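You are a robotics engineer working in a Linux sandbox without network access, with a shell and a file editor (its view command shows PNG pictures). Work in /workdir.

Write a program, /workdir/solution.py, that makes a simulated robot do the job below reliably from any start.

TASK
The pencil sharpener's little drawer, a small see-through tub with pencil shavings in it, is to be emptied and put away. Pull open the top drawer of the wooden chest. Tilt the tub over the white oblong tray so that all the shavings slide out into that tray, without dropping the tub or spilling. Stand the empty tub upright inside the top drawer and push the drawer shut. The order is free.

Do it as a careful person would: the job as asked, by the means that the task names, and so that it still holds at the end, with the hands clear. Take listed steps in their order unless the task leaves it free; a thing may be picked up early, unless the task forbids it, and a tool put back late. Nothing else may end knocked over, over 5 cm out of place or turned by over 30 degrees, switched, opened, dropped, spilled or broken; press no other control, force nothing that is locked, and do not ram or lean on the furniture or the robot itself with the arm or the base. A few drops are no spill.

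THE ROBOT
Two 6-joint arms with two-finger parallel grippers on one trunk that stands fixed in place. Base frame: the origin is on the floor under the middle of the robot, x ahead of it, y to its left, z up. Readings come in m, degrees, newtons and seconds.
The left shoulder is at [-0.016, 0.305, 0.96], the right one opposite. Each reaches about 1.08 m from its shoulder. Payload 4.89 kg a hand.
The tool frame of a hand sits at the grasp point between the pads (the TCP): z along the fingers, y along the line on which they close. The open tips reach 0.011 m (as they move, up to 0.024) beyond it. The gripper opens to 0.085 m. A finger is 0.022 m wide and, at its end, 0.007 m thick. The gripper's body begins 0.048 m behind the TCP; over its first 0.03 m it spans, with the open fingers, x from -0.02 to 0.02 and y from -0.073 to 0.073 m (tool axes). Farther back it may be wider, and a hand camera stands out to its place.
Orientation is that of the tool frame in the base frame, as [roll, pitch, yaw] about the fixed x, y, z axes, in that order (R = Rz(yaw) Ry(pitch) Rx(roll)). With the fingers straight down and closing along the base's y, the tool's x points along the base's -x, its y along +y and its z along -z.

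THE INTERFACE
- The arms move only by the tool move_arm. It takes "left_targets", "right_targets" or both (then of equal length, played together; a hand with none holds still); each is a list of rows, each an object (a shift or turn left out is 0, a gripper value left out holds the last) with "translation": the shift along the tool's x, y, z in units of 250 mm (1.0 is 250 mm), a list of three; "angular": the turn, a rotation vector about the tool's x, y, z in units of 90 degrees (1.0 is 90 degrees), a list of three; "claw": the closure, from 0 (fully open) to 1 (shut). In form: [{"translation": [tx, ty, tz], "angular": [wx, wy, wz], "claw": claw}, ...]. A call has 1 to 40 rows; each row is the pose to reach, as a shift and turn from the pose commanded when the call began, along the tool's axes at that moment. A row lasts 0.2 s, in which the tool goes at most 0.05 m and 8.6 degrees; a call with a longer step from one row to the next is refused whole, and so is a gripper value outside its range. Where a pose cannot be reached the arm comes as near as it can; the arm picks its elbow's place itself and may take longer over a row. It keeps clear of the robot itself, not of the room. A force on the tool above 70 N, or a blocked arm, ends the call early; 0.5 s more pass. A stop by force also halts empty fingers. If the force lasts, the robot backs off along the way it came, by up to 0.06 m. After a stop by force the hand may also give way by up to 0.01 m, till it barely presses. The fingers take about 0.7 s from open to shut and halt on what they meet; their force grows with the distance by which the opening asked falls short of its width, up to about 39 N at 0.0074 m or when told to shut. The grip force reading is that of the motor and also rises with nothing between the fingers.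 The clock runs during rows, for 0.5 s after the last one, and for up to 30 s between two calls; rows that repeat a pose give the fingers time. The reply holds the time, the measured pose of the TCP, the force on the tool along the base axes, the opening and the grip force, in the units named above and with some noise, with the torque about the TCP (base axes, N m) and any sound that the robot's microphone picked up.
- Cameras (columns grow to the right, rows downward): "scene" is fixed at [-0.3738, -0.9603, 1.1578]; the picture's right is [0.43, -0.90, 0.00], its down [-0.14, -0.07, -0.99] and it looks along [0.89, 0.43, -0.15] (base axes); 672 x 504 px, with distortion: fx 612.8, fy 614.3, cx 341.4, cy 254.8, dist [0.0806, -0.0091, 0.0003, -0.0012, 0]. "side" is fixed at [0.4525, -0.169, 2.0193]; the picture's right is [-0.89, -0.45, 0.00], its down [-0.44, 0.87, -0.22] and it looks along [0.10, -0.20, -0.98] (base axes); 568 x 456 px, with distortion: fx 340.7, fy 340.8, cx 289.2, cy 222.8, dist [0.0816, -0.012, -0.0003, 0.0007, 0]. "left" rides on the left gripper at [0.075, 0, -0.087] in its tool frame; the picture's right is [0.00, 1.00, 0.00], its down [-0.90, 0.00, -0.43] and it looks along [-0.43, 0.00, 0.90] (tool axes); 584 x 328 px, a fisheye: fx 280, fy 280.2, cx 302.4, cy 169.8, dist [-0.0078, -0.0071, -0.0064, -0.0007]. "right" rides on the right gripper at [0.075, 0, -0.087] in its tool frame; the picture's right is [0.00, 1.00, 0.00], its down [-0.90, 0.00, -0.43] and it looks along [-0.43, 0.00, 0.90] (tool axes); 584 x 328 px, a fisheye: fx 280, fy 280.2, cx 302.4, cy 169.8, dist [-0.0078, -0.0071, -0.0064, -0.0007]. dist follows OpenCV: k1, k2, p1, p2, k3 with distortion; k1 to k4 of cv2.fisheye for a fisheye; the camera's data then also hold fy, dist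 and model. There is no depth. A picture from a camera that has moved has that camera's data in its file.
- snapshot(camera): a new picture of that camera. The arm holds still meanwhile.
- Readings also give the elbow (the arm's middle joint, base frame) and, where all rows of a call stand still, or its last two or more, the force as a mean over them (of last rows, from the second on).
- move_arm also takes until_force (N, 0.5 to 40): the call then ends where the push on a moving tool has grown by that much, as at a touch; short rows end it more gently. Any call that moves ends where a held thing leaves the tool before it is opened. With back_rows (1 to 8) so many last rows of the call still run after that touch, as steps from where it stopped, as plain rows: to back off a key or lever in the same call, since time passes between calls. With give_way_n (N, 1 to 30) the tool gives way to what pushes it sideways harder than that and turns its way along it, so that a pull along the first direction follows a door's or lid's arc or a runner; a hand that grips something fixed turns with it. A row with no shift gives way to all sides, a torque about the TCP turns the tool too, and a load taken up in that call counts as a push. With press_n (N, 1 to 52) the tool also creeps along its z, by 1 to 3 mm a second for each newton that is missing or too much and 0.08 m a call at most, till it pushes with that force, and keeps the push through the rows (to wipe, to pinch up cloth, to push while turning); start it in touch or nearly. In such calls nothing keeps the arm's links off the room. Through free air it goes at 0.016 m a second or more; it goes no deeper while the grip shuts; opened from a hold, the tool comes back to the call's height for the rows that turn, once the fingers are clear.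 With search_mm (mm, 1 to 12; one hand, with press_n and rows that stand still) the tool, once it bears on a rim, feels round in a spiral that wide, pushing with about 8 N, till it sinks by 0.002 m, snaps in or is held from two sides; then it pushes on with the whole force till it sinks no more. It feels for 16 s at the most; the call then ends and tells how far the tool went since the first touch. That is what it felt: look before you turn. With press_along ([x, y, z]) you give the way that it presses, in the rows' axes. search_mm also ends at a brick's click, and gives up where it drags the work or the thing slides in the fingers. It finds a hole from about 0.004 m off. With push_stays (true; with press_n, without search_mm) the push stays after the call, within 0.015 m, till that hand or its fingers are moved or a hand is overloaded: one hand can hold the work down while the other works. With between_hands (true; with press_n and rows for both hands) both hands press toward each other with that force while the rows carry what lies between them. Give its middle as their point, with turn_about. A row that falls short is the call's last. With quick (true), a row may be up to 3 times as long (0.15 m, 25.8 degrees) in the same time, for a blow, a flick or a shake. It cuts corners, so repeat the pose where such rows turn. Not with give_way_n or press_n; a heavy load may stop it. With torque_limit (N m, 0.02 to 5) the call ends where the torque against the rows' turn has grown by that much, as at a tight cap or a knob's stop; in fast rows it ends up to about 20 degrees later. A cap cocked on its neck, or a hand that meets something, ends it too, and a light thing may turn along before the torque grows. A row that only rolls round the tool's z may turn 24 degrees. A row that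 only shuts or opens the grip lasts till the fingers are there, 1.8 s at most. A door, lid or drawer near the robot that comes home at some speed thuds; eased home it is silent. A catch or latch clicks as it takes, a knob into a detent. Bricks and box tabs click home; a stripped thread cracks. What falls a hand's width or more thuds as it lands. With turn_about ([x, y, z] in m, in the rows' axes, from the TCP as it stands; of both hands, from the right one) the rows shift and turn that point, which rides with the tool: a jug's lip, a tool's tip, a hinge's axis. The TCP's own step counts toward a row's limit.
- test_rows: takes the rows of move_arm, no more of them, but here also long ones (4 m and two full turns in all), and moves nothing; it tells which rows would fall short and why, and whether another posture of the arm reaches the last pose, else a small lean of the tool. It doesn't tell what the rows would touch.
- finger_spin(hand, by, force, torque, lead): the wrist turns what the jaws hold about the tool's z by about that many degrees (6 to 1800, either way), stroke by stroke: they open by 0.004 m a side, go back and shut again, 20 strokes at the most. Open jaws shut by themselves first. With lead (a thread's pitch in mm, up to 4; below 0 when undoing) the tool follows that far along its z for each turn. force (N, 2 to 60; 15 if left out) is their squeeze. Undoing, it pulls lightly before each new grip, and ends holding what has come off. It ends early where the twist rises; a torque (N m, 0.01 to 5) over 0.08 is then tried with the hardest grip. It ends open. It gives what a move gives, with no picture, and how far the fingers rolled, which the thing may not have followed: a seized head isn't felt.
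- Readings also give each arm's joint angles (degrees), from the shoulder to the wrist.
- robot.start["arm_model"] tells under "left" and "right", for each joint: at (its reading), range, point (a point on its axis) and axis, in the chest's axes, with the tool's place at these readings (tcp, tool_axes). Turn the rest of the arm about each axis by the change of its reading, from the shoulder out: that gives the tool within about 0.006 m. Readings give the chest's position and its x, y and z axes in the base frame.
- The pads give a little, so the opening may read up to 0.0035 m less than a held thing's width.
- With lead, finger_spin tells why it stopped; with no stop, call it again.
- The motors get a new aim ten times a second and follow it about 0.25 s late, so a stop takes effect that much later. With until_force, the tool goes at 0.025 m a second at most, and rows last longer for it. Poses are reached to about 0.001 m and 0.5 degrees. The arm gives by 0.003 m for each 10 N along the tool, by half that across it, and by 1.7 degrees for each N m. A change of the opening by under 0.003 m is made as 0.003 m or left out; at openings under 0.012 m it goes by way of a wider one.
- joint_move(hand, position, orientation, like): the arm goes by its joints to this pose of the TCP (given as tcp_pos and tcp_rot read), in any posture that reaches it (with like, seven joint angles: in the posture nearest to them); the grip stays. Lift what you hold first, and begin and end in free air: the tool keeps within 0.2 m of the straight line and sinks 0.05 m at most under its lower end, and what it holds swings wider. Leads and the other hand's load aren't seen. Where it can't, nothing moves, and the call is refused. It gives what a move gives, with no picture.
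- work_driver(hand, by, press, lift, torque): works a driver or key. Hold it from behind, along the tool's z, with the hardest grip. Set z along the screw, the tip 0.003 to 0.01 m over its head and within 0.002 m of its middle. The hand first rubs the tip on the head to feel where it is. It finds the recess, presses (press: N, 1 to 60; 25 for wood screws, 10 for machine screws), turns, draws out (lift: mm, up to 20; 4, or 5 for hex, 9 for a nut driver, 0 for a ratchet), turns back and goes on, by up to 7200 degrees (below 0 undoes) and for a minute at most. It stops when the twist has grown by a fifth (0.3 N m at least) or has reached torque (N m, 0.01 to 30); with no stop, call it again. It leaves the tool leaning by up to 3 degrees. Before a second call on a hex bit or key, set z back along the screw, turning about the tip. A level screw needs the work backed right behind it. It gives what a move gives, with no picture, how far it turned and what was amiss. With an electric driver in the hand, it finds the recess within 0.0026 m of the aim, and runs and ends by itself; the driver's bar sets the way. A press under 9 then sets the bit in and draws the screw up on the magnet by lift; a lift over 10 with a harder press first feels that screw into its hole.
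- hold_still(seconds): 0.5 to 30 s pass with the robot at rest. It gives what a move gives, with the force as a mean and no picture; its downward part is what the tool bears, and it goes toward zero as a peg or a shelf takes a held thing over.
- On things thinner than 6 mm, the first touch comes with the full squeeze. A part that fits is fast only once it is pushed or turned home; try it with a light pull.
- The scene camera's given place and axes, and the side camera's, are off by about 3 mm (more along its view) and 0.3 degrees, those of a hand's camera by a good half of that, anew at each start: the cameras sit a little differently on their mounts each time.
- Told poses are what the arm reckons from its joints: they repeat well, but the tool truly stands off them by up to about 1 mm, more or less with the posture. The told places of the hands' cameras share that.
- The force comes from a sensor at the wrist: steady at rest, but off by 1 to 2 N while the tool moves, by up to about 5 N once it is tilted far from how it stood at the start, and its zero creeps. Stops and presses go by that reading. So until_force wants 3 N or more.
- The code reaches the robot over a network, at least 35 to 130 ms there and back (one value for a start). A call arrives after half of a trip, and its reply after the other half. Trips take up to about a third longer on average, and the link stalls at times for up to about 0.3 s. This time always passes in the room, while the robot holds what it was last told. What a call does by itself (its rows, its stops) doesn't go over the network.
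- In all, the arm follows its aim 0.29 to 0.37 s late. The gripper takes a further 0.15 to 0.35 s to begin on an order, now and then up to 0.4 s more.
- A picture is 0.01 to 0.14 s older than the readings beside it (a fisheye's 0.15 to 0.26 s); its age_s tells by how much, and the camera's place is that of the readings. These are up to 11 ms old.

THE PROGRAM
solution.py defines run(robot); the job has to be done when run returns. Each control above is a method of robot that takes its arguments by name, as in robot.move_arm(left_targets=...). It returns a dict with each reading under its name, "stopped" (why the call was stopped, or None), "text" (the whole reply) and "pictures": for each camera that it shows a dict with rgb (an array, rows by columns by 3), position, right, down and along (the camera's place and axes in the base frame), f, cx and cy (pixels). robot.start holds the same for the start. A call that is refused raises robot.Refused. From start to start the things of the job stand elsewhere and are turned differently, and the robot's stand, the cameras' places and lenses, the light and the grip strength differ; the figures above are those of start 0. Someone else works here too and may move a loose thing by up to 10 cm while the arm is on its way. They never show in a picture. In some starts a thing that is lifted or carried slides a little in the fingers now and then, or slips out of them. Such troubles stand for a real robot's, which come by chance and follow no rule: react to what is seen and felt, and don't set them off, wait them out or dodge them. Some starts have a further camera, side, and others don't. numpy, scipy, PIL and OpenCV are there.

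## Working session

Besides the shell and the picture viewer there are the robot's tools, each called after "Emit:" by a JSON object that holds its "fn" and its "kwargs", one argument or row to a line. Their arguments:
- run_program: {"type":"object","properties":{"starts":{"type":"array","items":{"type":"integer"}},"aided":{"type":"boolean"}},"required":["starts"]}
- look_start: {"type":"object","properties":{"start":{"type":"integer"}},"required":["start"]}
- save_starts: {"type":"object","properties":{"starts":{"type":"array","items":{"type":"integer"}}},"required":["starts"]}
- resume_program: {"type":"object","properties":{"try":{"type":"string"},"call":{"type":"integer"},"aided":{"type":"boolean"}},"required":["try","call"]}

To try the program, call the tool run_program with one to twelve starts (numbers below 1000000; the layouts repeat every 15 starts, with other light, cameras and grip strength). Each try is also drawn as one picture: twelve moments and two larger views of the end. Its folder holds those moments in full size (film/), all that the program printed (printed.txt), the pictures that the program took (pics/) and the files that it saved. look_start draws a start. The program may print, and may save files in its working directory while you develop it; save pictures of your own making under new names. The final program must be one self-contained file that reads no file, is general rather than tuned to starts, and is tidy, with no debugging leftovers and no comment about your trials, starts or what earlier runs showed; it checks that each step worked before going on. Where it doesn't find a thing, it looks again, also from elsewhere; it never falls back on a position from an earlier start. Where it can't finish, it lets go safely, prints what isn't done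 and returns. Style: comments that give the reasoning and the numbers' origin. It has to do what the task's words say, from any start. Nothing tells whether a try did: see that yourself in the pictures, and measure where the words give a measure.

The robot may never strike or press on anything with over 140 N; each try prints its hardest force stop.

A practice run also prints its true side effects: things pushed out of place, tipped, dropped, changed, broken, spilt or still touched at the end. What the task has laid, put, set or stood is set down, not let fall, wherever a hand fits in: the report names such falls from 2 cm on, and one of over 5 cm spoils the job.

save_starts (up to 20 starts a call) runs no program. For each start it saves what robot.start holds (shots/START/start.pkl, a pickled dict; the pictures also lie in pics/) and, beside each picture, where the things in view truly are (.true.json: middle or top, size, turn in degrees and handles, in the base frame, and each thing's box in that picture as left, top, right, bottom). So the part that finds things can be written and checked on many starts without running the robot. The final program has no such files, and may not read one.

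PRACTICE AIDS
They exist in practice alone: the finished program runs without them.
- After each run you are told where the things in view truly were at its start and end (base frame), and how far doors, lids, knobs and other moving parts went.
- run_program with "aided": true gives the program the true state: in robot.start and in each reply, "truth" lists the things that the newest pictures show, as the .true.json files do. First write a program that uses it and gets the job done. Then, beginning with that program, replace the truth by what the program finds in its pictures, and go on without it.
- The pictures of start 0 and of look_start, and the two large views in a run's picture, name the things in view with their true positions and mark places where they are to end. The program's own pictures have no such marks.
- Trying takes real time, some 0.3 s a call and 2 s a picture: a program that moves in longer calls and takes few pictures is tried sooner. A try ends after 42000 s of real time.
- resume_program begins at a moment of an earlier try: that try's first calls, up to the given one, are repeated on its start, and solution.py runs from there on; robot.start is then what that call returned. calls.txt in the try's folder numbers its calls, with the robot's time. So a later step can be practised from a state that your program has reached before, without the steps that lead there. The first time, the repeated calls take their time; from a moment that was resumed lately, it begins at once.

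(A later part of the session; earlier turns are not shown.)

```bash
cd /workdir && cat src/a_geo.py src/b_plan.py
```

```text
"""Empty the sharpener's tub into the white tray and put it away in the top drawer.

The chest, tub and tray are found by fitting their known shapes to the pictures.
The chest stands at the edge of the arms' reach and in a corner, so every grip,
the pour and the ways between them are searched for with a model of the arm and
the room. Each thing is looked at again just before it is used, and each step is
checked by the jaws' opening, the wrist's force or a picture.

Lengths are in metres and angles in degrees. A pose is a 4 x 4 matrix.
"""
import copy
import itertools

import cv2
import numpy as np
from scipy import ndimage
from scipy.optimize import least_squares
from scipy.spatial.transform import Rotation, Slerp

X, Y, Z = np.eye(3)

# ---------------------------------------------------------------- the things
# Sizes are measured in pictures projected on the things' own planes.
# The chest's frame lies on the floor under the middle of the top drawer's two
# knobs, with x into the chest and y to the left of someone who faces it.
TOP_Z = 0.84
TOP_FRONT, TOP_BACK, TOP_HALF = 0.014, 0.461, 0.398
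FACE_X = 0.024                      # the drawers' fronts
KNOB_Y, KNOB_Z, KNOB_RADIUS = 0.201, 0.75, 0.0165
FRONT_THICK, FRONT_HALF, FRONT_TOP = 0.017, 0.39, 0.807
DRAWER_FLOOR, DRAWER_RIM = 0.717, 0.785
INSIDE_X, INSIDE_HALF = 0.054, 0.343    # the floor begins behind an inner wall
# The tub's frame lies in the middle of its foot; its tab points along -y.
TUB_X, TUB_Y, TUB_HEIGHT = 0.0375, 0.031, 0.04       # half length, half width
TAB_X, TAB_END, TAB_Z = 0.0155, -0.0455, 0.028
TRAY_X, TRAY_Y, TRAY_HEIGHT = 0.0995, 0.0695, 0.016


class Trouble(Exception):
    """A step did not work; the text says what was seen or felt."""


# ------------------------------------------------------------------ geometry
def unit(v):
    v = np.asarray(v, float)
    return v / np.maximum(np.linalg.norm(v, axis=-1, keepdims=True), 1e-12)


def dot(a, b):
    return (a * b).sum(-1)


def shift(v):
    """Poses that shift by the vectors v."""
    v = np.asarray(v, float)
    pose = np.tile(np.eye(4), v.shape[:-1] + (1, 1))
    pose[..., :3, 3] = v
    return pose


def turn(axis, degrees):
    """Poses that turn by the given angles about one axis (Rodrigues' formula)."""
    angle = np.radians(np.asarray(degrees, float))[..., None, None]
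    cross = np.zeros((4, 4))
    cross[:3, :3] = np.cross(np.eye(3), unit(axis))
    return np.eye(4) + np.sin(angle) * cross + (1 - np.cos(angle)) * (cross @ cross)


def axes_pose(place, z, x):
    """Poses from their place and their (orthogonal, unit) z and x axes."""
    pose = shift(place)
    pose[..., :3, :3] = np.stack([x, np.cross(z, x), z], -1)
    return pose


def apply(pose, points):
    """Points (k x 3) of a pose's frame in the outer frame."""
    return np.asarray(points, float) @ np.swapaxes(pose[..., :3, :3], -1, -2) + pose[..., None, :3, 3]


def place(pose):
    return pose[..., :3, 3]


def heading(pose):
    return np.degrees(np.arctan2(pose[..., 1, 0], pose[..., 0, 0]))


def lean(pose):
    return np.degrees(np.arccos(np.clip(pose[..., 2, 2], -1, 1)))


def apart(a, b):
    """Distance and angle between poses."""
    cosine = ((a[..., :3, :3] * b[..., :3, :3]).sum((-1, -2)) - 1) / 2
    return np.linalg.norm(place(a) - place(b), axis=-1), np.degrees(np.arccos(np.clip(cosine, -1, 1)))


def blend(poses, knots, at):
    """Poses in between the given ones, which lie at the rising values knots."""
    out = shift(np.stack([np.interp(at, knots, c) for c in place(poses).T], -1))
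    turns = Slerp(knots, Rotation.from_matrix(poses[:, :3, :3]))
    out[:, :3, :3] = turns(np.clip(at, knots[0], knots[-1])).as_matrix()
    return out


def line(a, b, count=6):
    return blend(np.array([a, b]), [0, 1], np.linspace(0, 1, count))


def grid(*values):
    """All combinations of the values, as one array for each argument."""
    return [g.ravel() for g in np.meshgrid(*values, indexing='ij')]


inverse = np.linalg.inv

# ------------------------------------------------------------------ the arms
# The right arm, from robot.start["arm_model"] turned back to zero readings; the
# left one is its mirror image. The readings' third joint is fixed and left out.
SHOULDER = np.array([0.06, -0.42, 0.96])
UPPER_ARM, FOREARM, WRIST_ASIDE, WRIST_AHEAD, HAND = 0.425, 0.392, 0.134, 0.10, 0.242
MIRROR = {'right': np.array([1.0, 1, 1]), 'left': np.array([1.0, -1, 1])}
OTHER = {'right': 'left', 'left': 'right'}
# The joints' ranges less a margin. The elbow and the fifth joint also keep away
# from where the arm is straight, folded on itself or free to flip its wrist.
LOWEST = np.array([-165, -60, 10, -60, 14, -173.5])
HIGHEST = np.array([165, 107, 150, 267, 162, 173.5])
# At rest an arm points ahead, drawn in, with the fingers down at 1.17 m.
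REST = np.array([0, -25, 105, 80, 90, 0.0])


def joints_for(side, tool):
    """Joint angles for tool poses; out of reach gives a straight elbow."""
    x, z, p = (tool[..., :3, k] * MIRROR[side] for k in (0, 2, 3))
    wrist = p - HAND * z - SHOULDER
    radius = np.maximum(np.hypot(wrist[..., 0], wrist[..., 1]), WRIST_ASIDE)
    q1 = np.arctan2(wrist[..., 1], wrist[..., 0]) - np.arcsin(WRIST_ASIDE / radius)
    out = np.stack([np.cos(q1), np.sin(q1), 0 * q1], -1)
    q5 = np.arccos(np.clip(dot(z, np.cross(Z, out)), -1, 1))
    dip = np.arctan2(-dot(z, out), -z[..., 2])
    a = np.sqrt(radius ** 2 - WRIST_ASIDE ** 2) - WRIST_AHEAD * np.cos(dip)
    b = wrist[..., 2] + WRIST_AHEAD * np.sin(dip)
    cosine = (a * a + b * b - UPPER_ARM ** 2 - FOREARM ** 2) / (2 * UPPER_ARM * FOREARM)
    q3 = np.arccos(np.clip(cosine, -1, 1))
    q2 = np.arctan2(a, b) - np.arctan2(FOREARM * np.sin(q3), UPPER_ARM + FOREARM * np.cos(q3))
    x0 = Z * np.sin(dip)[..., None] - out * np.cos(dip)[..., None]
    q6 = np.arctan2(dot(x, np.cross(z, x0)), dot(x, x0))
    q = np.degrees(np.stack([q1, q2, q3, q2 + q3 - dip, q5, q6], -1))
    q[..., 3] = (q[..., 3] + 76) % 360 - 76     # wraps in the gap of its range
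    return q


def arm_at(side, joints):
    """The tool's pose, and the links as (end, end, radius) from the foot outward."""
    q1, q2, q3, q4, q5, q6 = np.moveaxis(np.radians(joints), -1, 0)[..., None]
    out = X * np.cos(q1) + Y * np.sin(q1)
    aside = np.cross(Z, out)
    foot = SHOULDER + 0 * out
    elbow = foot + UPPER_ARM * (out * np.sin(q2) + Z * np.cos(q2))
    along = out * np.sin(q2 + q3) + Z * np.cos(q2 + q3)
    knuckle = elbow + FOREARM * along
    bend = knuckle + WRIST_ASIDE * aside
    ahead = out * np.cos(q2 + q3 - q4) - Z * np.sin(q2 + q3 - q4)
    wrist = bend + WRIST_AHEAD * ahead
    z = aside * np.cos(q5) - np.cross(ahead, aside) * np.sin(q5)
    x = -ahead * np.cos(q6) - np.cross(z, ahead) * np.sin(q6)
    # The forearm and the wrist's three housings each end a little beyond their joint.
    links = [(foot - 0.16 * Z, foot + 0.02 * Z, 0.07),
             (foot + 0.145 * aside, elbow + 0.145 * aside, 0.065),
             (elbow + 0.145 * aside, elbow + 0.02 * aside, 0.065),
             (elbow, knuckle + 0.03 * along, 0.048),
             (knuckle - 0.02 * aside, bend, 0.048),
             (bend - 0.02 * ahead, wrist - 0.02 * z, 0.048),
             (wrist, wrist + 0.19 * z, 0.09)]       # the last one wraps the whole hand
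    m = MIRROR[side]
    return axes_pose((wrist + HAND * z) * m, z * m, x * m), [(a * m, b * m, r) for a, b, r in links]


# The open hand as balls (x, y, z, radius) in the tool's frame, from its outline in
# the pictures: finger pads, knuckles, palm, body, camera and the box opposite.
HAND_BALLS = np.array(
    [(x, y, z, 0.007) for x in (-0.006, 0.006) for y in (-0.048, 0.048) for z in (0.007, -0.016)]
    + [(0, y, z, 0.023) for y in (-0.055, 0.055) for z in (-0.04, -0.07)]
    + [(0, y, -0.075, 0.033) for y in (-0.018, 0.018)]
    + [(0, 0, -0.12, 0.046), (0, 0, -0.16, 0.05), (0, 0, -0.20, 0.052)]
    + [(0.08, y, -0.098, 0.022) for y in (-0.008, 0.008)]
    + [(-0.043, 0, -0.10, 0.025)])
# The tub's corners, the middles of its edges and its tab, in its own frame.
TUB_BALLS = np.array(
    [(x * TUB_X, y * TUB_Y, z, 0.001) for x in (-1, 0, 1) for y in (-1, 0, 1)
     for z in (0, TUB_HEIGHT) if x or y] + [(0, TAB_END, TAB_Z, 0.001)])
LINK_MARGIN = 0.012     # the links' shapes are rougher than the hand's


def balls_with(grasp):
    """The hand's balls and, for a grasp (the tool in the tub's frame), the tub's."""
    if grasp is None:
        return HAND_BALLS
    tub = np.column_stack([apply(inverse(grasp), TUB_BALLS[:, :3]), TUB_BALLS[:, 3]])
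    return np.vstack([HAND_BALLS, tub])


def box(pose, xs, ys, zs):
    """A box that spans the given ranges in a pose's frame."""
    low, high = np.sort([xs, ys, zs], axis=1).T
    return inverse(pose @ shift((low + high) / 2)), (high - low) / 2


def box_distance(a_box, points):
    excess = np.abs(apply(a_box[0], points)) - a_box[1]
    return np.linalg.norm(np.maximum(excess, 0), axis=-1) + np.minimum(excess.max(-1), 0)


def link_distance(link, points):
    a, b = link[0][..., None, :], link[1][..., None, :]
    along = np.clip(dot(points - a, b - a) / dot(b - a, b - a), 0, 1)
    return np.linalg.norm(points - a - along[..., None] * (b - a), axis=-1) - link[2]


# The beam that bears both arms, and the mast behind its middle.
BEAM = box(np.eye(4), (-0.12, 0.18), (-0.55, 0.55), (0.72, 0.80))
MAST = box(np.eye(4), (-0.15, 0.0), (-0.06, 0.06), (0.80, 1.70))
SELF_MARGIN = 0.02      # the robot balks before it touches itself


def gaps_of(side, joints, boxes, grasp=None, idle=REST):
    """For each posture, the least gap to the boxes and that to the robot itself."""
    tool, links = arm_at(side, joints)
    balls = balls_with(grasp)
    points, radii = [apply(tool, balls[:, :3])], list(balls[:, 3])
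    for (a, b, radius), count in zip(links[-2:0:-1], (3, 4, 8, 2, 7)):
        points.append(a[..., None, :] + np.linspace(0, 1, count)[:, None] * (b - a)[..., None, :])
        radii += [radius + LINK_MARGIN] * count
    points, radii = np.concatenate(points, -2), np.array(radii)
    gaps = [(box_distance(b, points) - radii).min(-1) for b in boxes]
    own = [(box_distance(b, points) - radii).min(-1) for b in (BEAM, MAST)]
    own += [(link_distance(link, points) - radii).min(-1) for link in arm_at(OTHER[side], idle)[1]]
    # The hand and the wrist can meet the arm's foot and upper arm, the hand also its forearm.
    for k, count in ((0, len(balls) + 7), (1, len(balls) + 7), (3, len(balls))):
        own.append((link_distance(links[k], points[..., :count, :]) - radii[:count]).min(-1)
                   + (SELF_MARGIN if k == 3 else 0))
    return np.min(gaps + [np.ones_like(own[0])], 0), np.min(own, 0) - SELF_MARGIN


def in_range(joints):
    # The robot also balks where the wrist folds the gripper toward the forearm; this bound
    # on the fifth joint lies 2 degrees or more inside what test_rows allows.
    q4, q5, q6 = np.moveaxis(joints[..., 3:], -1, 0)
    folded = np.minimum(145 + 20 * np.sin(np.radians(q6 - 48)) ** 4 - np.maximum(30 - q4, 0), 256 - 0.45 * q4)
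    return ((joints >= LOWEST) & (joints <= HIGHEST)).all(-1) & (q5 <= folded)


def clearance(side, joints, boxes, grasp=None):
    """The lesser of those two gaps; -1 beyond a joint's range."""
    return np.where(in_range(joints), np.minimum(*gaps_of(side, joints, boxes, grasp)), -1.0)


def strain(joints):
    """Cost of paths (... x steps x 6): grows near the joints' ends, endless past them or at a jump."""
    room = np.minimum(joints - LOWEST, HIGHEST - joints).min(-2)
    cost = (np.maximum(1 - room / np.array([10, 10, 25, 15, 20, 8]), 0) ** 2).sum(-1)
    jump = np.abs(np.diff(joints, axis=-2)).max((-1, -2), initial=0) > 60
    return np.where((room.min(-1) < 0) | jump, np.inf, cost)


def path_cost(side, tools, boxes, grasp=None):
    """The strain of a path of tool poses; endless where it would touch something."""
    joints = joints_for(side, tools)
    cost = float(strain(joints))
    return cost if np.isfinite(cost) and clearance(side, joints, boxes, grasp).min() >= 0 else np.inf


def cheapest(costs, limit=None):
    """Indices of the finite costs, the least first."""
    order = np.argsort(costs)[:limit]
    return order[np.isfinite(costs[order])]


# ------------------------------------------------------------------ the room
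class Room:
    """Where the things were last seen."""

    def __init__(self, chest):
        self.chest = chest
        self.opening = 0.0
        self.tub = self.tray = None
        self.contents = []              # boxes round what lies in the open drawer
        # Until the top has been looked at, all of it counts as taken.
        self.clutter = [box(chest, (TOP_FRONT, TOP_BACK), (-TOP_HALF, TOP_HALF), (TOP_Z, TOP_Z + 0.1))]

    def drawer(self):
        return self.chest @ shift(-self.opening * X)

    def boxes(self, tub=True, drawer_floor=True):
        """What the arm has to keep clear of."""
        chest, drawer = self.chest, self.drawer()
        wide, under = (-FRONT_HALF, FRONT_HALF), DRAWER_FLOOR - 0.05
        boxes = self.clutter + self.contents + [
            box(chest, (TOP_FRONT, TOP_BACK), (-TOP_HALF, TOP_HALF), (TOP_Z - 0.025, TOP_Z)),
            box(chest, (FACE_X, TOP_BACK), (-TOP_HALF, TOP_HALF), (0, TOP_Z)),
            box(chest, (TOP_BACK, 2), (-3, 3), (0, 3)),             # the wall behind
            box(chest, (-3, 2), (0.53, 2), (0, 3)),                 # the wall to the left
            box(chest, (-0.40, 0.5), (-2, -0.56), (0, 0.80)),       # the desk with its things
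            box(drawer, (FACE_X, FACE_X + FRONT_THICK), wide, (under, FRONT_TOP)),
            box(drawer, (FACE_X, INSIDE_X), wide, (under, DRAWER_RIM))]
        boxes += [box(drawer, (FACE_X, 0.4), (s * INSIDE_HALF, s * FRONT_HALF), (under, DRAWER_RIM))
                  for s in (-1, 1)]
        if drawer_floor:
            boxes.append(box(drawer, (FACE_X, 0.4), wide, (under, DRAWER_FLOOR)))
        if self.tray is not None:       # its four rims
            for s in (-1, 1):
                boxes.append(box(self.tray, (s * (TRAY_X - 0.008), s * TRAY_X), (-TRAY_Y, TRAY_Y), (0, TRAY_HEIGHT)))
                boxes.append(box(self.tray, (-TRAY_X, TRAY_X), (s * (TRAY_Y - 0.008), s * TRAY_Y), (0, TRAY_HEIGHT)))
        if tub and self.tub is not None:
            boxes.append(box(self.tub, (-TUB_X, TUB_X), (TAB_END, TUB_Y), (0, TUB_HEIGHT)))
        return boxes


# ------------------------------------------------------------------ planning
def plan_way(side, start, goal, boxes, idle, seed):
    """A free way for the empty hand, as joint angles: trees of straight legs grow from both ends till they meet."""
    start = np.clip(start, LOWEST, HIGHEST)
    while not in_range(start):
        start[4] -= 0.5
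    ends = np.array([start, goal])
    end_places = place(arm_at(side, ends)[0])
    end_gaps = np.array(gaps_of(side, ends, boxes, idle=idle))

    def leg(a, b):
        return np.linspace(a, b, int(np.abs(b - a).max() / 2) + 2)
< truncated lines 332-365 >
... right.
CAMERA = axes_pose([0.075, 0, -0.087], unit([-0.43, 0, 0.90]), Y)


def plan_view(side, start, points, distance, boxes, toward):
    """Cost and tool pose for a picture of the points, as nearly from the direction toward as can be."""
    target = np.mean(points, 0)
    bearing, slant, roll = grid(np.arange(0, 360, 15), np.arange(0, 61, 6), np.arange(0, 360, 15))
    cameras = (shift(target) @ turn(Z, bearing) @ turn(Y, 180 + slant) @ turn(Z, roll)
               @ shift(-distance * Z) @ turn(X, -10))   # the target shows above the fingers
    tools = cameras @ inverse(CAMERA)
    joints = joints_for(side, tools)
    off = np.degrees(np.arccos(np.clip(unit(place(cameras) - target) @ unit(toward), -1, 1)))
    # The picture is wide above the fingertips and narrow between them.
    across, down = np.degrees(np.arcsin(unit(apply(inverse(cameras), points))[..., :2])).transpose(2, 0, 1)
    missed = (np.abs(down) > 29) | (np.abs(across) > np.where(down < 5, 48, 17))
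    costs = strain(joints[:, None]) + off / 15 + 5 * missed.mean(-1) + np.abs(joints - start).sum(-1) / 400
    order = cheapest(costs, 600)
    free = order[clearance(side, joints[order], boxes) > 0.015] if len(order) else order
    return (costs[free[0]], tools[free[0]]) if len(free) else (np.inf, None)


PULL = 0.30             # the runners end at 0.343 m
KNOB_STANDOFF = 0.07


def leaning(degrees):
    """The tool with its fingers leaning from straight down toward +x, its camera on top."""
    return turn(Y, -np.asarray(degrees, float)) @ turn(X, 180)


def plan_pull(room):
    """The arm, knob and grasp that open the drawer farthest, and how far that is."""
    # The drawer is as high as the robot's beam and has to stop short of it.
    front = [(FACE_X, y, KNOB_Z) for y in np.linspace(-FRONT_HALF, FRONT_HALF, 79)]
    front += [(-0.008, y, KNOB_Z) for y in (-KNOB_Y, KNOB_Y)]
    steps = np.arange(0, PULL + 0.001, 0.01)
    drawers = room.chest @ shift(-steps[:, None] * X)
    drawers = drawers[np.cumprod(box_distance(BEAM, apply(drawers, front)).min(-1) > 0.018) > 0]
    shut = Room(room.chest)
    shut.tub, shut.tray, shut.clutter = room.tub, room.tray, room.clutter
    boxes, best = shut.boxes(), (np.inf,)
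    for side, y, tilt, roll, flip in itertools.product(
            MIRROR, (-KNOB_Y, KNOB_Y), (32, 40, 50, 65), (0, -25, 25, -50, 50), (180, 0)):
        # The jaws close across the knob's head. Shut that far, their pads' middle lies
        # 0.007 m beyond the TCP, and their tips then stay clear of the drawer's front.
        grasp = shift([0, y, KNOB_Z]) @ turn(X, roll) @ leaning(tilt) @ turn(Z, flip) @ shift(-0.007 * Z)
        tools = drawers @ grasp
        cost = path_cost(side, line(tools[0] @ shift(-KNOB_STANDOFF * Z), tools[0]), boxes)
        if not np.isfinite(cost):
            continue
        joints = joints_for(side, np.stack([tools, tools @ shift(-KNOB_STANDOFF * Z)]))
        count = int(np.cumprod((clearance(side, joints, boxes) >= 0).all(0)).sum())
        if count:
            cost += strain(joints[:, :count]).max() + 40 * (PULL - steps[count - 1])
            cost += abs(tilt - 50) / 40 + abs(roll) / 60
            best = min(best, (cost, side, y, grasp, steps[count - 1]), key=lambda b: b[0])
    if not np.isfinite(best[0]):
        raise Trouble('neither arm reaches a knob of the top drawer')
    return best[1:]


TUB_STANDOFF = 0.075
LETTING_GO = shift(-0.03 * Z)               # the opened hand draws back by this before it rises
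# Carried at this height, a tub that slides in the jaws still clears the tray's rim,
# and one that slips out of them falls less than 0.05 m.
CARRY_Z = TOP_Z + 0.044
# Tilts of the tub. The shavings slide from a slope of about 30 degrees on, which puts their
# flow between the first two. A corner's groove holds the last ones up to a slope of 40 degrees,
# so the pour goes on to 50 wherever the arm reaches that far.
FLOW_BEGINS, FLOW_ENDS, POUR_ENDS = 78, 116, (140, 130)


def tub_grasp(bearing, tilt):
    """The tool in the tub's frame, its jaws round the outside, pointing along the bearing.

    Pointing across the tub they take its two short walls (0.076 m); pointing along it, a
    long wall and the tab's end (0.078 m). The hand leans, so that it is still above the
    top after the pour's turn, and so that its camera looks into the tub.
    """
    middle = (0, (TAB_END + TUB_Y) / 2, TAB_Z - 0.001) if bearing % 180 == 0 else (0, 0, 0.022)
    return shift(middle) @ turn(Z, bearing) @ shift(-0.002 * X) @ leaning(tilt)


def approach(tool):
    return line(tool @ shift(-TUB_STANDOFF * Z), tool)


def upright(tub):
    return shift(place(tub)) @ turn(Z, heading(tub))


def at_height(pose, z):
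    return shift((z - place(pose)[..., 2:]) * Z) @ pose


def plan_carry(side, grasp, start, goal, boxes):
    """Tub poses from a nearly upright pose to an upright one, and their cost: as low as is free."""
    swing = (heading(goal) - heading(start) + 180) % 360 - 180
    share = np.linspace(0, 1, 25)
    a, b = place(start), place(goal)
    righting = line(inverse(upright(start)) @ start, np.eye(4), len(share))
    inward = unit((SHOULDER * MIRROR[side] - (a + b) / 2) * (X + Y))
    for rise, bow, angle in itertools.product((0, 0.03, 0.075), (0, 0.06, 0.14),
                                              (swing, swing - np.copysign(360, swing))):
        # A bow toward the shoulder gives the wrist room to come round.
        places = a + share[:, None] * (b - a) + bow * np.sin(np.pi * share)[:, None] * inward
        over = at_height(shift(places) @ turn(Z, heading(start) + share * angle), max(a[2], b[2]) + rise) @ righting
        tubs = np.concatenate([line(start, over[0], 3), over, line(over[-1], goal, 3)])
        far, turned = apart(tubs, start)        # where it already is may be a hair within a margin
        cost = path_cost(side, np.concatenate([tubs[(far > 0.01) | (turned > 3)], [goal]]) @ grasp, boxes, grasp)
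        if np.isfinite(cost):
            return cost / 2 + 15 * rise + 5 * bow + abs(angle) / 300, tubs
    return np.inf, None


def pour_poses(grasp, aside, tilts):
    """Tub poses that pour toward +x with the lip over the origin, each as low as the hand allows.

    The lip is the wall away from the hand or, turned aside from that, one of its corners.
    Also gives the lip's heights above the top.
    """
    ahead = np.degrees(np.arctan2(grasp[0, 1], -grasp[1, 1]))
    bearing = 90 * np.round(ahead / 90) + aside
    way = np.array([np.cos(np.radians(bearing)), np.sin(np.radians(bearing))])
    lip = np.r_[np.clip(2 * way, -1, 1) * (TUB_X, TUB_Y), TUB_HEIGHT]
    tubs = turn(Y, tilts) @ turn(Z, -bearing) @ shift(-lip)
    balls = balls_with(grasp)
    lowest = (apply(tubs @ grasp, balls[:, :3])[..., 2] - balls[:, 3]).min(-1)
    # All stays over the tray's rim and, late in the pour, over a heap of 0.03 m.
    heights = np.interp(tilts, [0, FLOW_BEGINS, FLOW_ENDS], [CARRY_Z - TOP_Z, 2 * TRAY_HEIGHT, 0.036]) - lowest
    return shift(heights[:, None] * Z) @ tubs, heights


def plan_pour(side, grasp, start, room, last):
    """The cheapest pour up to the last tilt for a tub held at start: cost, way there, tilts and tub poses."""
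    boxes = room.boxes(tub=False)
    tilts = np.linspace(0, last, 29)
    # Poured on one spot the shavings would stand higher than the tray's rim, so they are strewn
    # along it, either way: about its middle or, in a far tray, nearer, yet 0.04 m from the rim.
    # They land 0.013 m ahead of the lip.
    near = unit((SHOULDER * MIRROR[side] - place(room.tray)) @ room.tray[:3, :3] * (X + Y))
    nearer, way, facing, sweep = grid((0, 0.012, 0.025, 0.045), (-1, 1), np.arange(0, 360, 10), np.arange(-120, 121, 30))
    along = np.outer(way, np.interp(tilts, (FLOW_BEGINS, FLOW_ENDS), (-0.033, 0.033)))
    limit = np.array([TRAY_X - 0.042, TRAY_Y - 0.042, 0])
    spots = np.clip(nearer[:, None, None] * near + along[..., None] * X, -limit, limit)
    frames = room.tray @ shift(spots) @ turn(Z, facing[:, None] + sweep[:, None] * tilts / last) @ shift(-0.013 * X)
    pours, costs = [], []
    for aside in (0, -25, 25, -45, 45, -60, 60):    # beyond 60 degrees they would run over a finger
        tubs, heights = pour_poses(grasp, aside, tilts)
        some = joints_for(side, frames[:, ::7] @ (tubs[::7] @ grasp))
        hopeful = ((some > LOWEST - 8) & (some < HIGHEST + 8)).all((-1, -2))
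        tubs = frames[hopeful] @ tubs
        # With the hand near level the forearm's end hangs below it. Where that is over
        # the top, the tub has to be held higher by as much.
        links = arm_at(side, joints_for(side, tubs @ grasp))[1][3:6]
        lack = TOP_Z + LINK_MARGIN + 0.002 - np.min([np.minimum(a, b)[..., 2] - r for a, b, r in links], 0)
        for rise in (0 * lack, np.maximum(lack, 0), np.maximum(lack + TRAY_HEIGHT, 0.02 * tilts / last)):
            fall = (heights + rise)[:, (tilts > FLOW_BEGINS) & (tilts < FLOW_ENDS)].mean(-1)
            pours.append(shift(rise[..., None] * Z) @ tubs)
            costs.append(strain(joints_for(side, pours[-1] @ grasp)) + 25 * (fall - 0.04) + rise.max(-1)
                         + (2000 * nearer ** 2 + np.abs(sweep) / 150)[hopeful])
    pours, costs, best = np.concatenate(pours), np.concatenate(costs), (np.inf, None, tilts, None)
    order = cheapest(costs, 4000)
    for step in (-1, -6, 0):            # most fail at one of these, and that is quickly seen
        order = order[clearance(side, joints_for(side, pours[order, step] @ grasp), boxes, grasp) >= 0]
    carries = {}
    for k in order:
        if costs[k] >= best[0] - 0.2 or len(carries) > 40:
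            break
        key = pours[k, 0].round(3).tobytes()
        if costs[k] + carries.get(key, (0,))[0] < best[0] and np.isfinite(path_cost(side, pours[k] @ grasp, boxes, grasp)):
            if key not in carries:
                carries[key] = plan_carry(side, grasp, start, pours[k, 0], boxes)
            best = min(best, (costs[k] + carries[key][0], carries[key][1], tilts, pours[k]), key=lambda b: b[0])
    return best


def lifted(tub):
    """A held tub's pose once its lowest point is at the carrying height."""
    return shift((CARRY_Z - apply(tub, TUB_BALLS[:, :3])[:, 2].min()) * Z) @ tub


def plan_take(side, grasp, room):
    """Cost and tool pose for taking the tub with a grasp.

    With the camera on top and the fingers pointing straight away from the shoulder, the last
    joint would be in the gap of its range. Then the hand comes rolled by a few degrees, which
    costs 3 mm of the opening at most, and the jaws turn the tub as they shut.
    """
    for roll in (0, -2, 2, -3.5, 3.5, -5, 5, -6, 6, -7, 7, -8, 8):
        tool = room.tub @ grasp @ turn(Z, roll)
        tools = np.concatenate([approach(tool), line(tool, lifted(tool @ inverse(grasp)) @ grasp)])
        cost = path_cost(side, tools, room.boxes(tub=False))
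        if np.isfinite(cost):
            return cost + 0.3 * abs(roll), tool
    return np.inf, None


def tub_grasps(room):
    """All free grasps of the tub as (cost, side, grasp, tool), the cheapest first."""
    found = []
    for side, bearing, tilt in itertools.product(MIRROR, (0, 90, 180, 270), (38, 46, 54, 62)):
        grasp = tub_grasp(bearing, tilt)
        cost, tool = plan_take(side, grasp, room)
        if tool is not None:    # two walls hold better than a wall and the tab
            found.append((cost + 1.0 * (bearing % 180 == 0) + abs(tilt - 54) / 40, side, grasp, tool))
    return sorted(found, key=lambda f: f[0])


def plan_pick(room):
    """The arm and grasp that take the tub, pour it and put it away at the least cost.

    Where none does all that, the cost is endless, and the grasp is one that at least takes it.
    """
    grasps = tub_grasps(room)
    if not grasps:
        raise Trouble('neither hand gets round the tub as it lies')
    best = (np.inf, *grasps[0][1:3])
    for (last, penalty), (cost, side, grasp, tool) in itertools.product(zip(POUR_ENDS, (0, 3)), grasps):
        if cost + penalty + 0.3 < best[0]:      # a smaller gain is not worth the search
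            pouring, _, _, tubs = plan_pour(side, grasp, lifted(tool @ inverse(grasp)), room, last)
            cost += penalty + pouring
            if cost < best[0]:
                best = min(best, (cost + plan_stow(side, grasp, tubs[0], room)[0], side, grasp), key=lambda b: b[0])
    return best


def plan_return(side, grasp, start, room):
    """The way to above a place on the top where the tub is easily taken again: roomy, and near the robot."""
    boxes = room.boxes(tub=False)
    x, y, angle = grid(np.linspace(TOP_FRONT + 0.07, TOP_BACK - 0.07, 11),
                       np.linspace(0.06 - TOP_HALF, TOP_HALF - 0.06, 23), np.arange(0, 360, 30))
    tubs = room.chest @ shift(np.column_stack([x, y, 0 * x + TOP_Z + 0.008])) @ turn(Z, angle)
    things = room.clutter + [box(room.tray, (-TRAY_X, TRAY_X), (-TRAY_Y, TRAY_Y), (0, TRAY_HEIGHT))]
    gaps = np.min([box_distance(thing, place(tubs)) for thing in things], 0)
    joints = joints_for(side, tubs @ grasp)
    costs = (strain(joints[:, None]) + apart(tubs, start)[1] / 300
             + 5 * np.linalg.norm(place(tubs)[:, :2], axis=-1) - 20 * np.minimum(gaps, 0.1))
    free = (gaps > 0.05) & (clearance(side, joints, boxes, grasp) > 0.006)
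    for k in cheapest(np.where(free, costs, np.inf), 300):
        way = plan_carry(side, grasp, start, lifted(tubs[k]), boxes)[1]
        if way is not None:
            return way
    return None


def plan_stow(side, grasp, start, room):
    """The roomiest place in the open drawer: a cost if it is tight, the way to above it and the tub's pose."""
    boxes = room.boxes(tub=False)
    x, y, facing = grid(np.arange(0.115, room.opening - 0.02, 0.01), np.arange(-0.27, 0.28, 0.03), np.arange(0, 360, 15))
    tubs = room.drawer() @ shift(np.column_stack([x, y, 0 * x + DRAWER_FLOOR])) @ turn(Z, facing)
    down = np.stack([at_height(tubs, z) @ grasp for z in np.linspace(CARRY_Z, DRAWER_FLOOR - 0.003, 7)], 1)
    joints = joints_for(side, np.concatenate([down, down[:, ::-3] @ LETTING_GO], 1))
    costs = strain(joints) + np.linalg.norm(place(tubs) - place(start), axis=-1)
    costs += np.abs(joints[:, 0] - joints_for(side, start @ grasp)).max(-1) / 200
    walls = room.boxes(tub=False, drawer_floor=False)
    order = cheapest(costs)
    order = order[clearance(side, joints[order, 6], walls, grasp) > 0.004]
    gaps = clearance(side, joints[order], walls, grasp).min(-1)
    costs = np.where(gaps > 0.004, costs[order] + 100 * np.maximum(0.03 - gaps, 0), np.inf)
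    tried = set()
    for k, gap in zip(order[cheapest(costs)], gaps[cheapest(costs)]):
        if (y[k], facing[k]) not in tried:
            tried.add((y[k], facing[k]))
            way = plan_carry(side, grasp, start, at_height(tubs[k], CARRY_Z), boxes)[1]
            if way is not None:
                return 50 * max(0.012 - gap, 0), way, tubs[k]
    return np.inf, None, None
```

```bash
cd /workdir && sed -n 1,60p src/b_plan.py; cat dev/sum.sh; cat dev/rec.py
```

```text
# ------------------------------------------------------------------ the room
class Room:
    """Where the things were last seen."""

    def __init__(self, chest):
        self.chest = chest
        self.opening = 0.0
        self.tub = self.tray = None
        self.contents = []              # boxes round what lies in the open drawer
        # Until the top has been looked at, all of it counts as taken.
        self.clutter = [box(chest, (TOP_FRONT, TOP_BACK), (-TOP_HALF, TOP_HALF), (TOP_Z, TOP_Z + 0.1))]

    def drawer(self):
        return self.chest @ shift(-self.opening * X)

    def boxes(self, tub=True, drawer_floor=True):
        """What the arm has to keep clear of."""
        chest, drawer = self.chest, self.drawer()
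        wide, under = (-FRONT_HALF, FRONT_HALF), DRAWER_FLOOR - 0.05
        boxes = self.clutter + self.contents + [
            box(chest, (TOP_FRONT, TOP_BACK), (-TOP_HALF, TOP_HALF), (TOP_Z - 0.025, TOP_Z)),
            box(chest, (FACE_X, TOP_BACK), (-TOP_HALF, TOP_HALF), (0, TOP_Z)),
            box(chest, (TOP_BACK, 2), (-3, 3), (0, 3)),             # the wall behind
            box(chest, (-3, 2), (0.53, 2), (0, 3)),                 # the wall to the left
            box(chest, (-0.40, 0.5), (-2, -0.56), (0, 0.80)),       # the desk with its things
            box(drawer, (FACE_X, FACE_X + FRONT_THICK), wide, (under, FRONT_TOP)),
            box(drawer, (FACE_X, INSIDE_X), wide, (under, DRAWER_RIM))]
        boxes += [box(drawer, (FACE_X, 0.4), (s * INSIDE_HALF, s * FRONT_HALF), (under, DRAWER_RIM))
                  for s in (-1, 1)]
        if drawer_floor:
            boxes.append(box(drawer, (FACE_X, 0.4), wide, (under, DRAWER_FLOOR)))
        if self.tray is not None:       # its four rims
            for s in (-1, 1):
                boxes.append(box(self.tray, (s * (TRAY_X - 0.008), s * TRAY_X), (-TRAY_Y, TRAY_Y), (0, TRAY_HEIGHT)))
                boxes.append(box(self.tray, (-TRAY_X, TRAY_X), (s * (TRAY_Y - 0.008), s * TRAY_Y), (0, TRAY_HEIGHT)))
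        if tub and self.tub is not None:
            boxes.append(box(self.tub, (-TUB_X, TUB_X), (TAB_END, TUB_Y), (0, TUB_HEIGHT)))
        return boxes


# ------------------------------------------------------------------ planning
def plan_way(side, start, goal, boxes, idle, seed):
    """A free way for the empty hand, as joint angles: trees of straight legs grow from both ends till they meet."""
    start = np.clip(start, LOWEST, HIGHEST)
    while not in_range(start):
        start[4] -= 0.5
    ends = np.array([start, goal])
    end_places = place(arm_at(side, ends)[0])
    end_gaps = np.array(gaps_of(side, ends, boxes, idle=idle))

    def leg(a, b):
        return np.linspace(a, b, int(np.abs(b - a).max() / 2) + 2)

    def free(a, b):
        # Wants 0.03 m to the room, which near either end may shrink to what that end has.
        way = leg(a, b)
        off = np.linalg.norm(place(arm_at(side, way)[0]) - end_places[:, None], axis=-1)
        wanted = np.minimum((end_gaps[..., None] + 0.15 * off).min(1) - 0.003, [[0.03], [0]])
        return (np.array(gaps_of(side, way, boxes, idle=idle)) >= wanted).all() and in_range(way).all()

#!/bin/bash
# sum.sh 026 : the least scores and anything unusual
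cd /workdir/runs
grep "REPLY\|Taking\|Stopped\|Not done\|search\|Trace" $1_*/out.txt | grep -v "heard: click\|\[.hardest" | cut -c1-220 | sed 's/.out.txt//' | head -30
for k in top survey knob near aimed tray held stands; do echo -n "$k min "; cat $1_*/out.txt | awk -v k=$k '$2==k && $3+0==$3 {print $3}' | sort -n | head -2 | tr '\n' ' '; done; echo
echo -n "tub min "; cat $1_*/out.txt | awk '$2=="survey"{print $4}' | sort -n | head -2 | tr '\n' ' '
echo -n "left max "; cat $1_*/out.txt | awk '$2=="left"{print $3}' | sort -n | tail -2 | tr '\n' ' '
echo -n "touch max "; cat $1_*/out.txt | awk '$2=="touch"{print $4}' | sort -n | tail -2 | tr '\n' ' '; echo
awk '$2=="held" && ($4>0.003 || $5>3.5 || $5<-3.5){print FILENAME,$0}' $1_*/out.txt
for f in $1_*/out.txt; do n=$(grep -c " pick \| survey " $f); [ $n -ne 3 ] && echo "$f picks+surveys $n"; done; true


# ---- DEV RECORDER
import pickle, time, traceback, builtins
LOG=[];OUT=[];_run=run;JOBS=[]
def _f(a):
    if isinstance(a,(float,np.floating)): return '%.3f'%a if abs(a)>.02 else '%.4f'%a
    if isinstance(a,(tuple,list,np.ndarray)) and np.ndim(a)==1: return '('+' '.join(map(_f,a))+')'
    return str(a)
def print(*a):
    t=JOBS[0].arms.reading['clock'] if JOBS else 0
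    OUT.append('%.0f '%t+' '.join(map(_f,a)).replace('DBG ',''))
    if not str(a[0]).startswith('DBG'): builtins.print(*a)
_look=Job.look
def look(self,camera,picture=None):
    if not JOBS: JOBS.append(self)
    picture=picture or self.arms.picture(camera)
    st=[f.name for f in traceback.extract_stack()[:-1] if f.name not in('look_at','<listcomp>')]
    room=getattr(self,'room',None)
    LOG.append((st[-1],camera,dict(picture),{**{k:v for k,v in self.arms.reading.items() if k not in('pictures','arm_model')},'room':dict(vars(room)) if room else None,'grasp':getattr(self,'grasp',None),'sighted':getattr(self,'sighted',None)}))
    return _look(self,camera,picture)
Job.look=look
_send=Arms.send
def send(self,side,rows,**o):
    s=_send(self,side,rows,**o)
    x=[l[:200] for l in self.reading['text'].split('\n') if not l.startswith(('left_','right_','chest','clock')) and 'joints allow' not in l and 'as much as was asked' not in l]
    if x: print('DBG REPLY',side,self.width(side),str(x))
    return s
Arms.send=send
def run(robot):
    try: _run(robot)
    except Exception: print(traceback.format_exc())
    finally: pickle.dump(LOG,open('log.pkl','wb'));open('out.txt','w').write('\n'.join(OUT)+'\n')
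```

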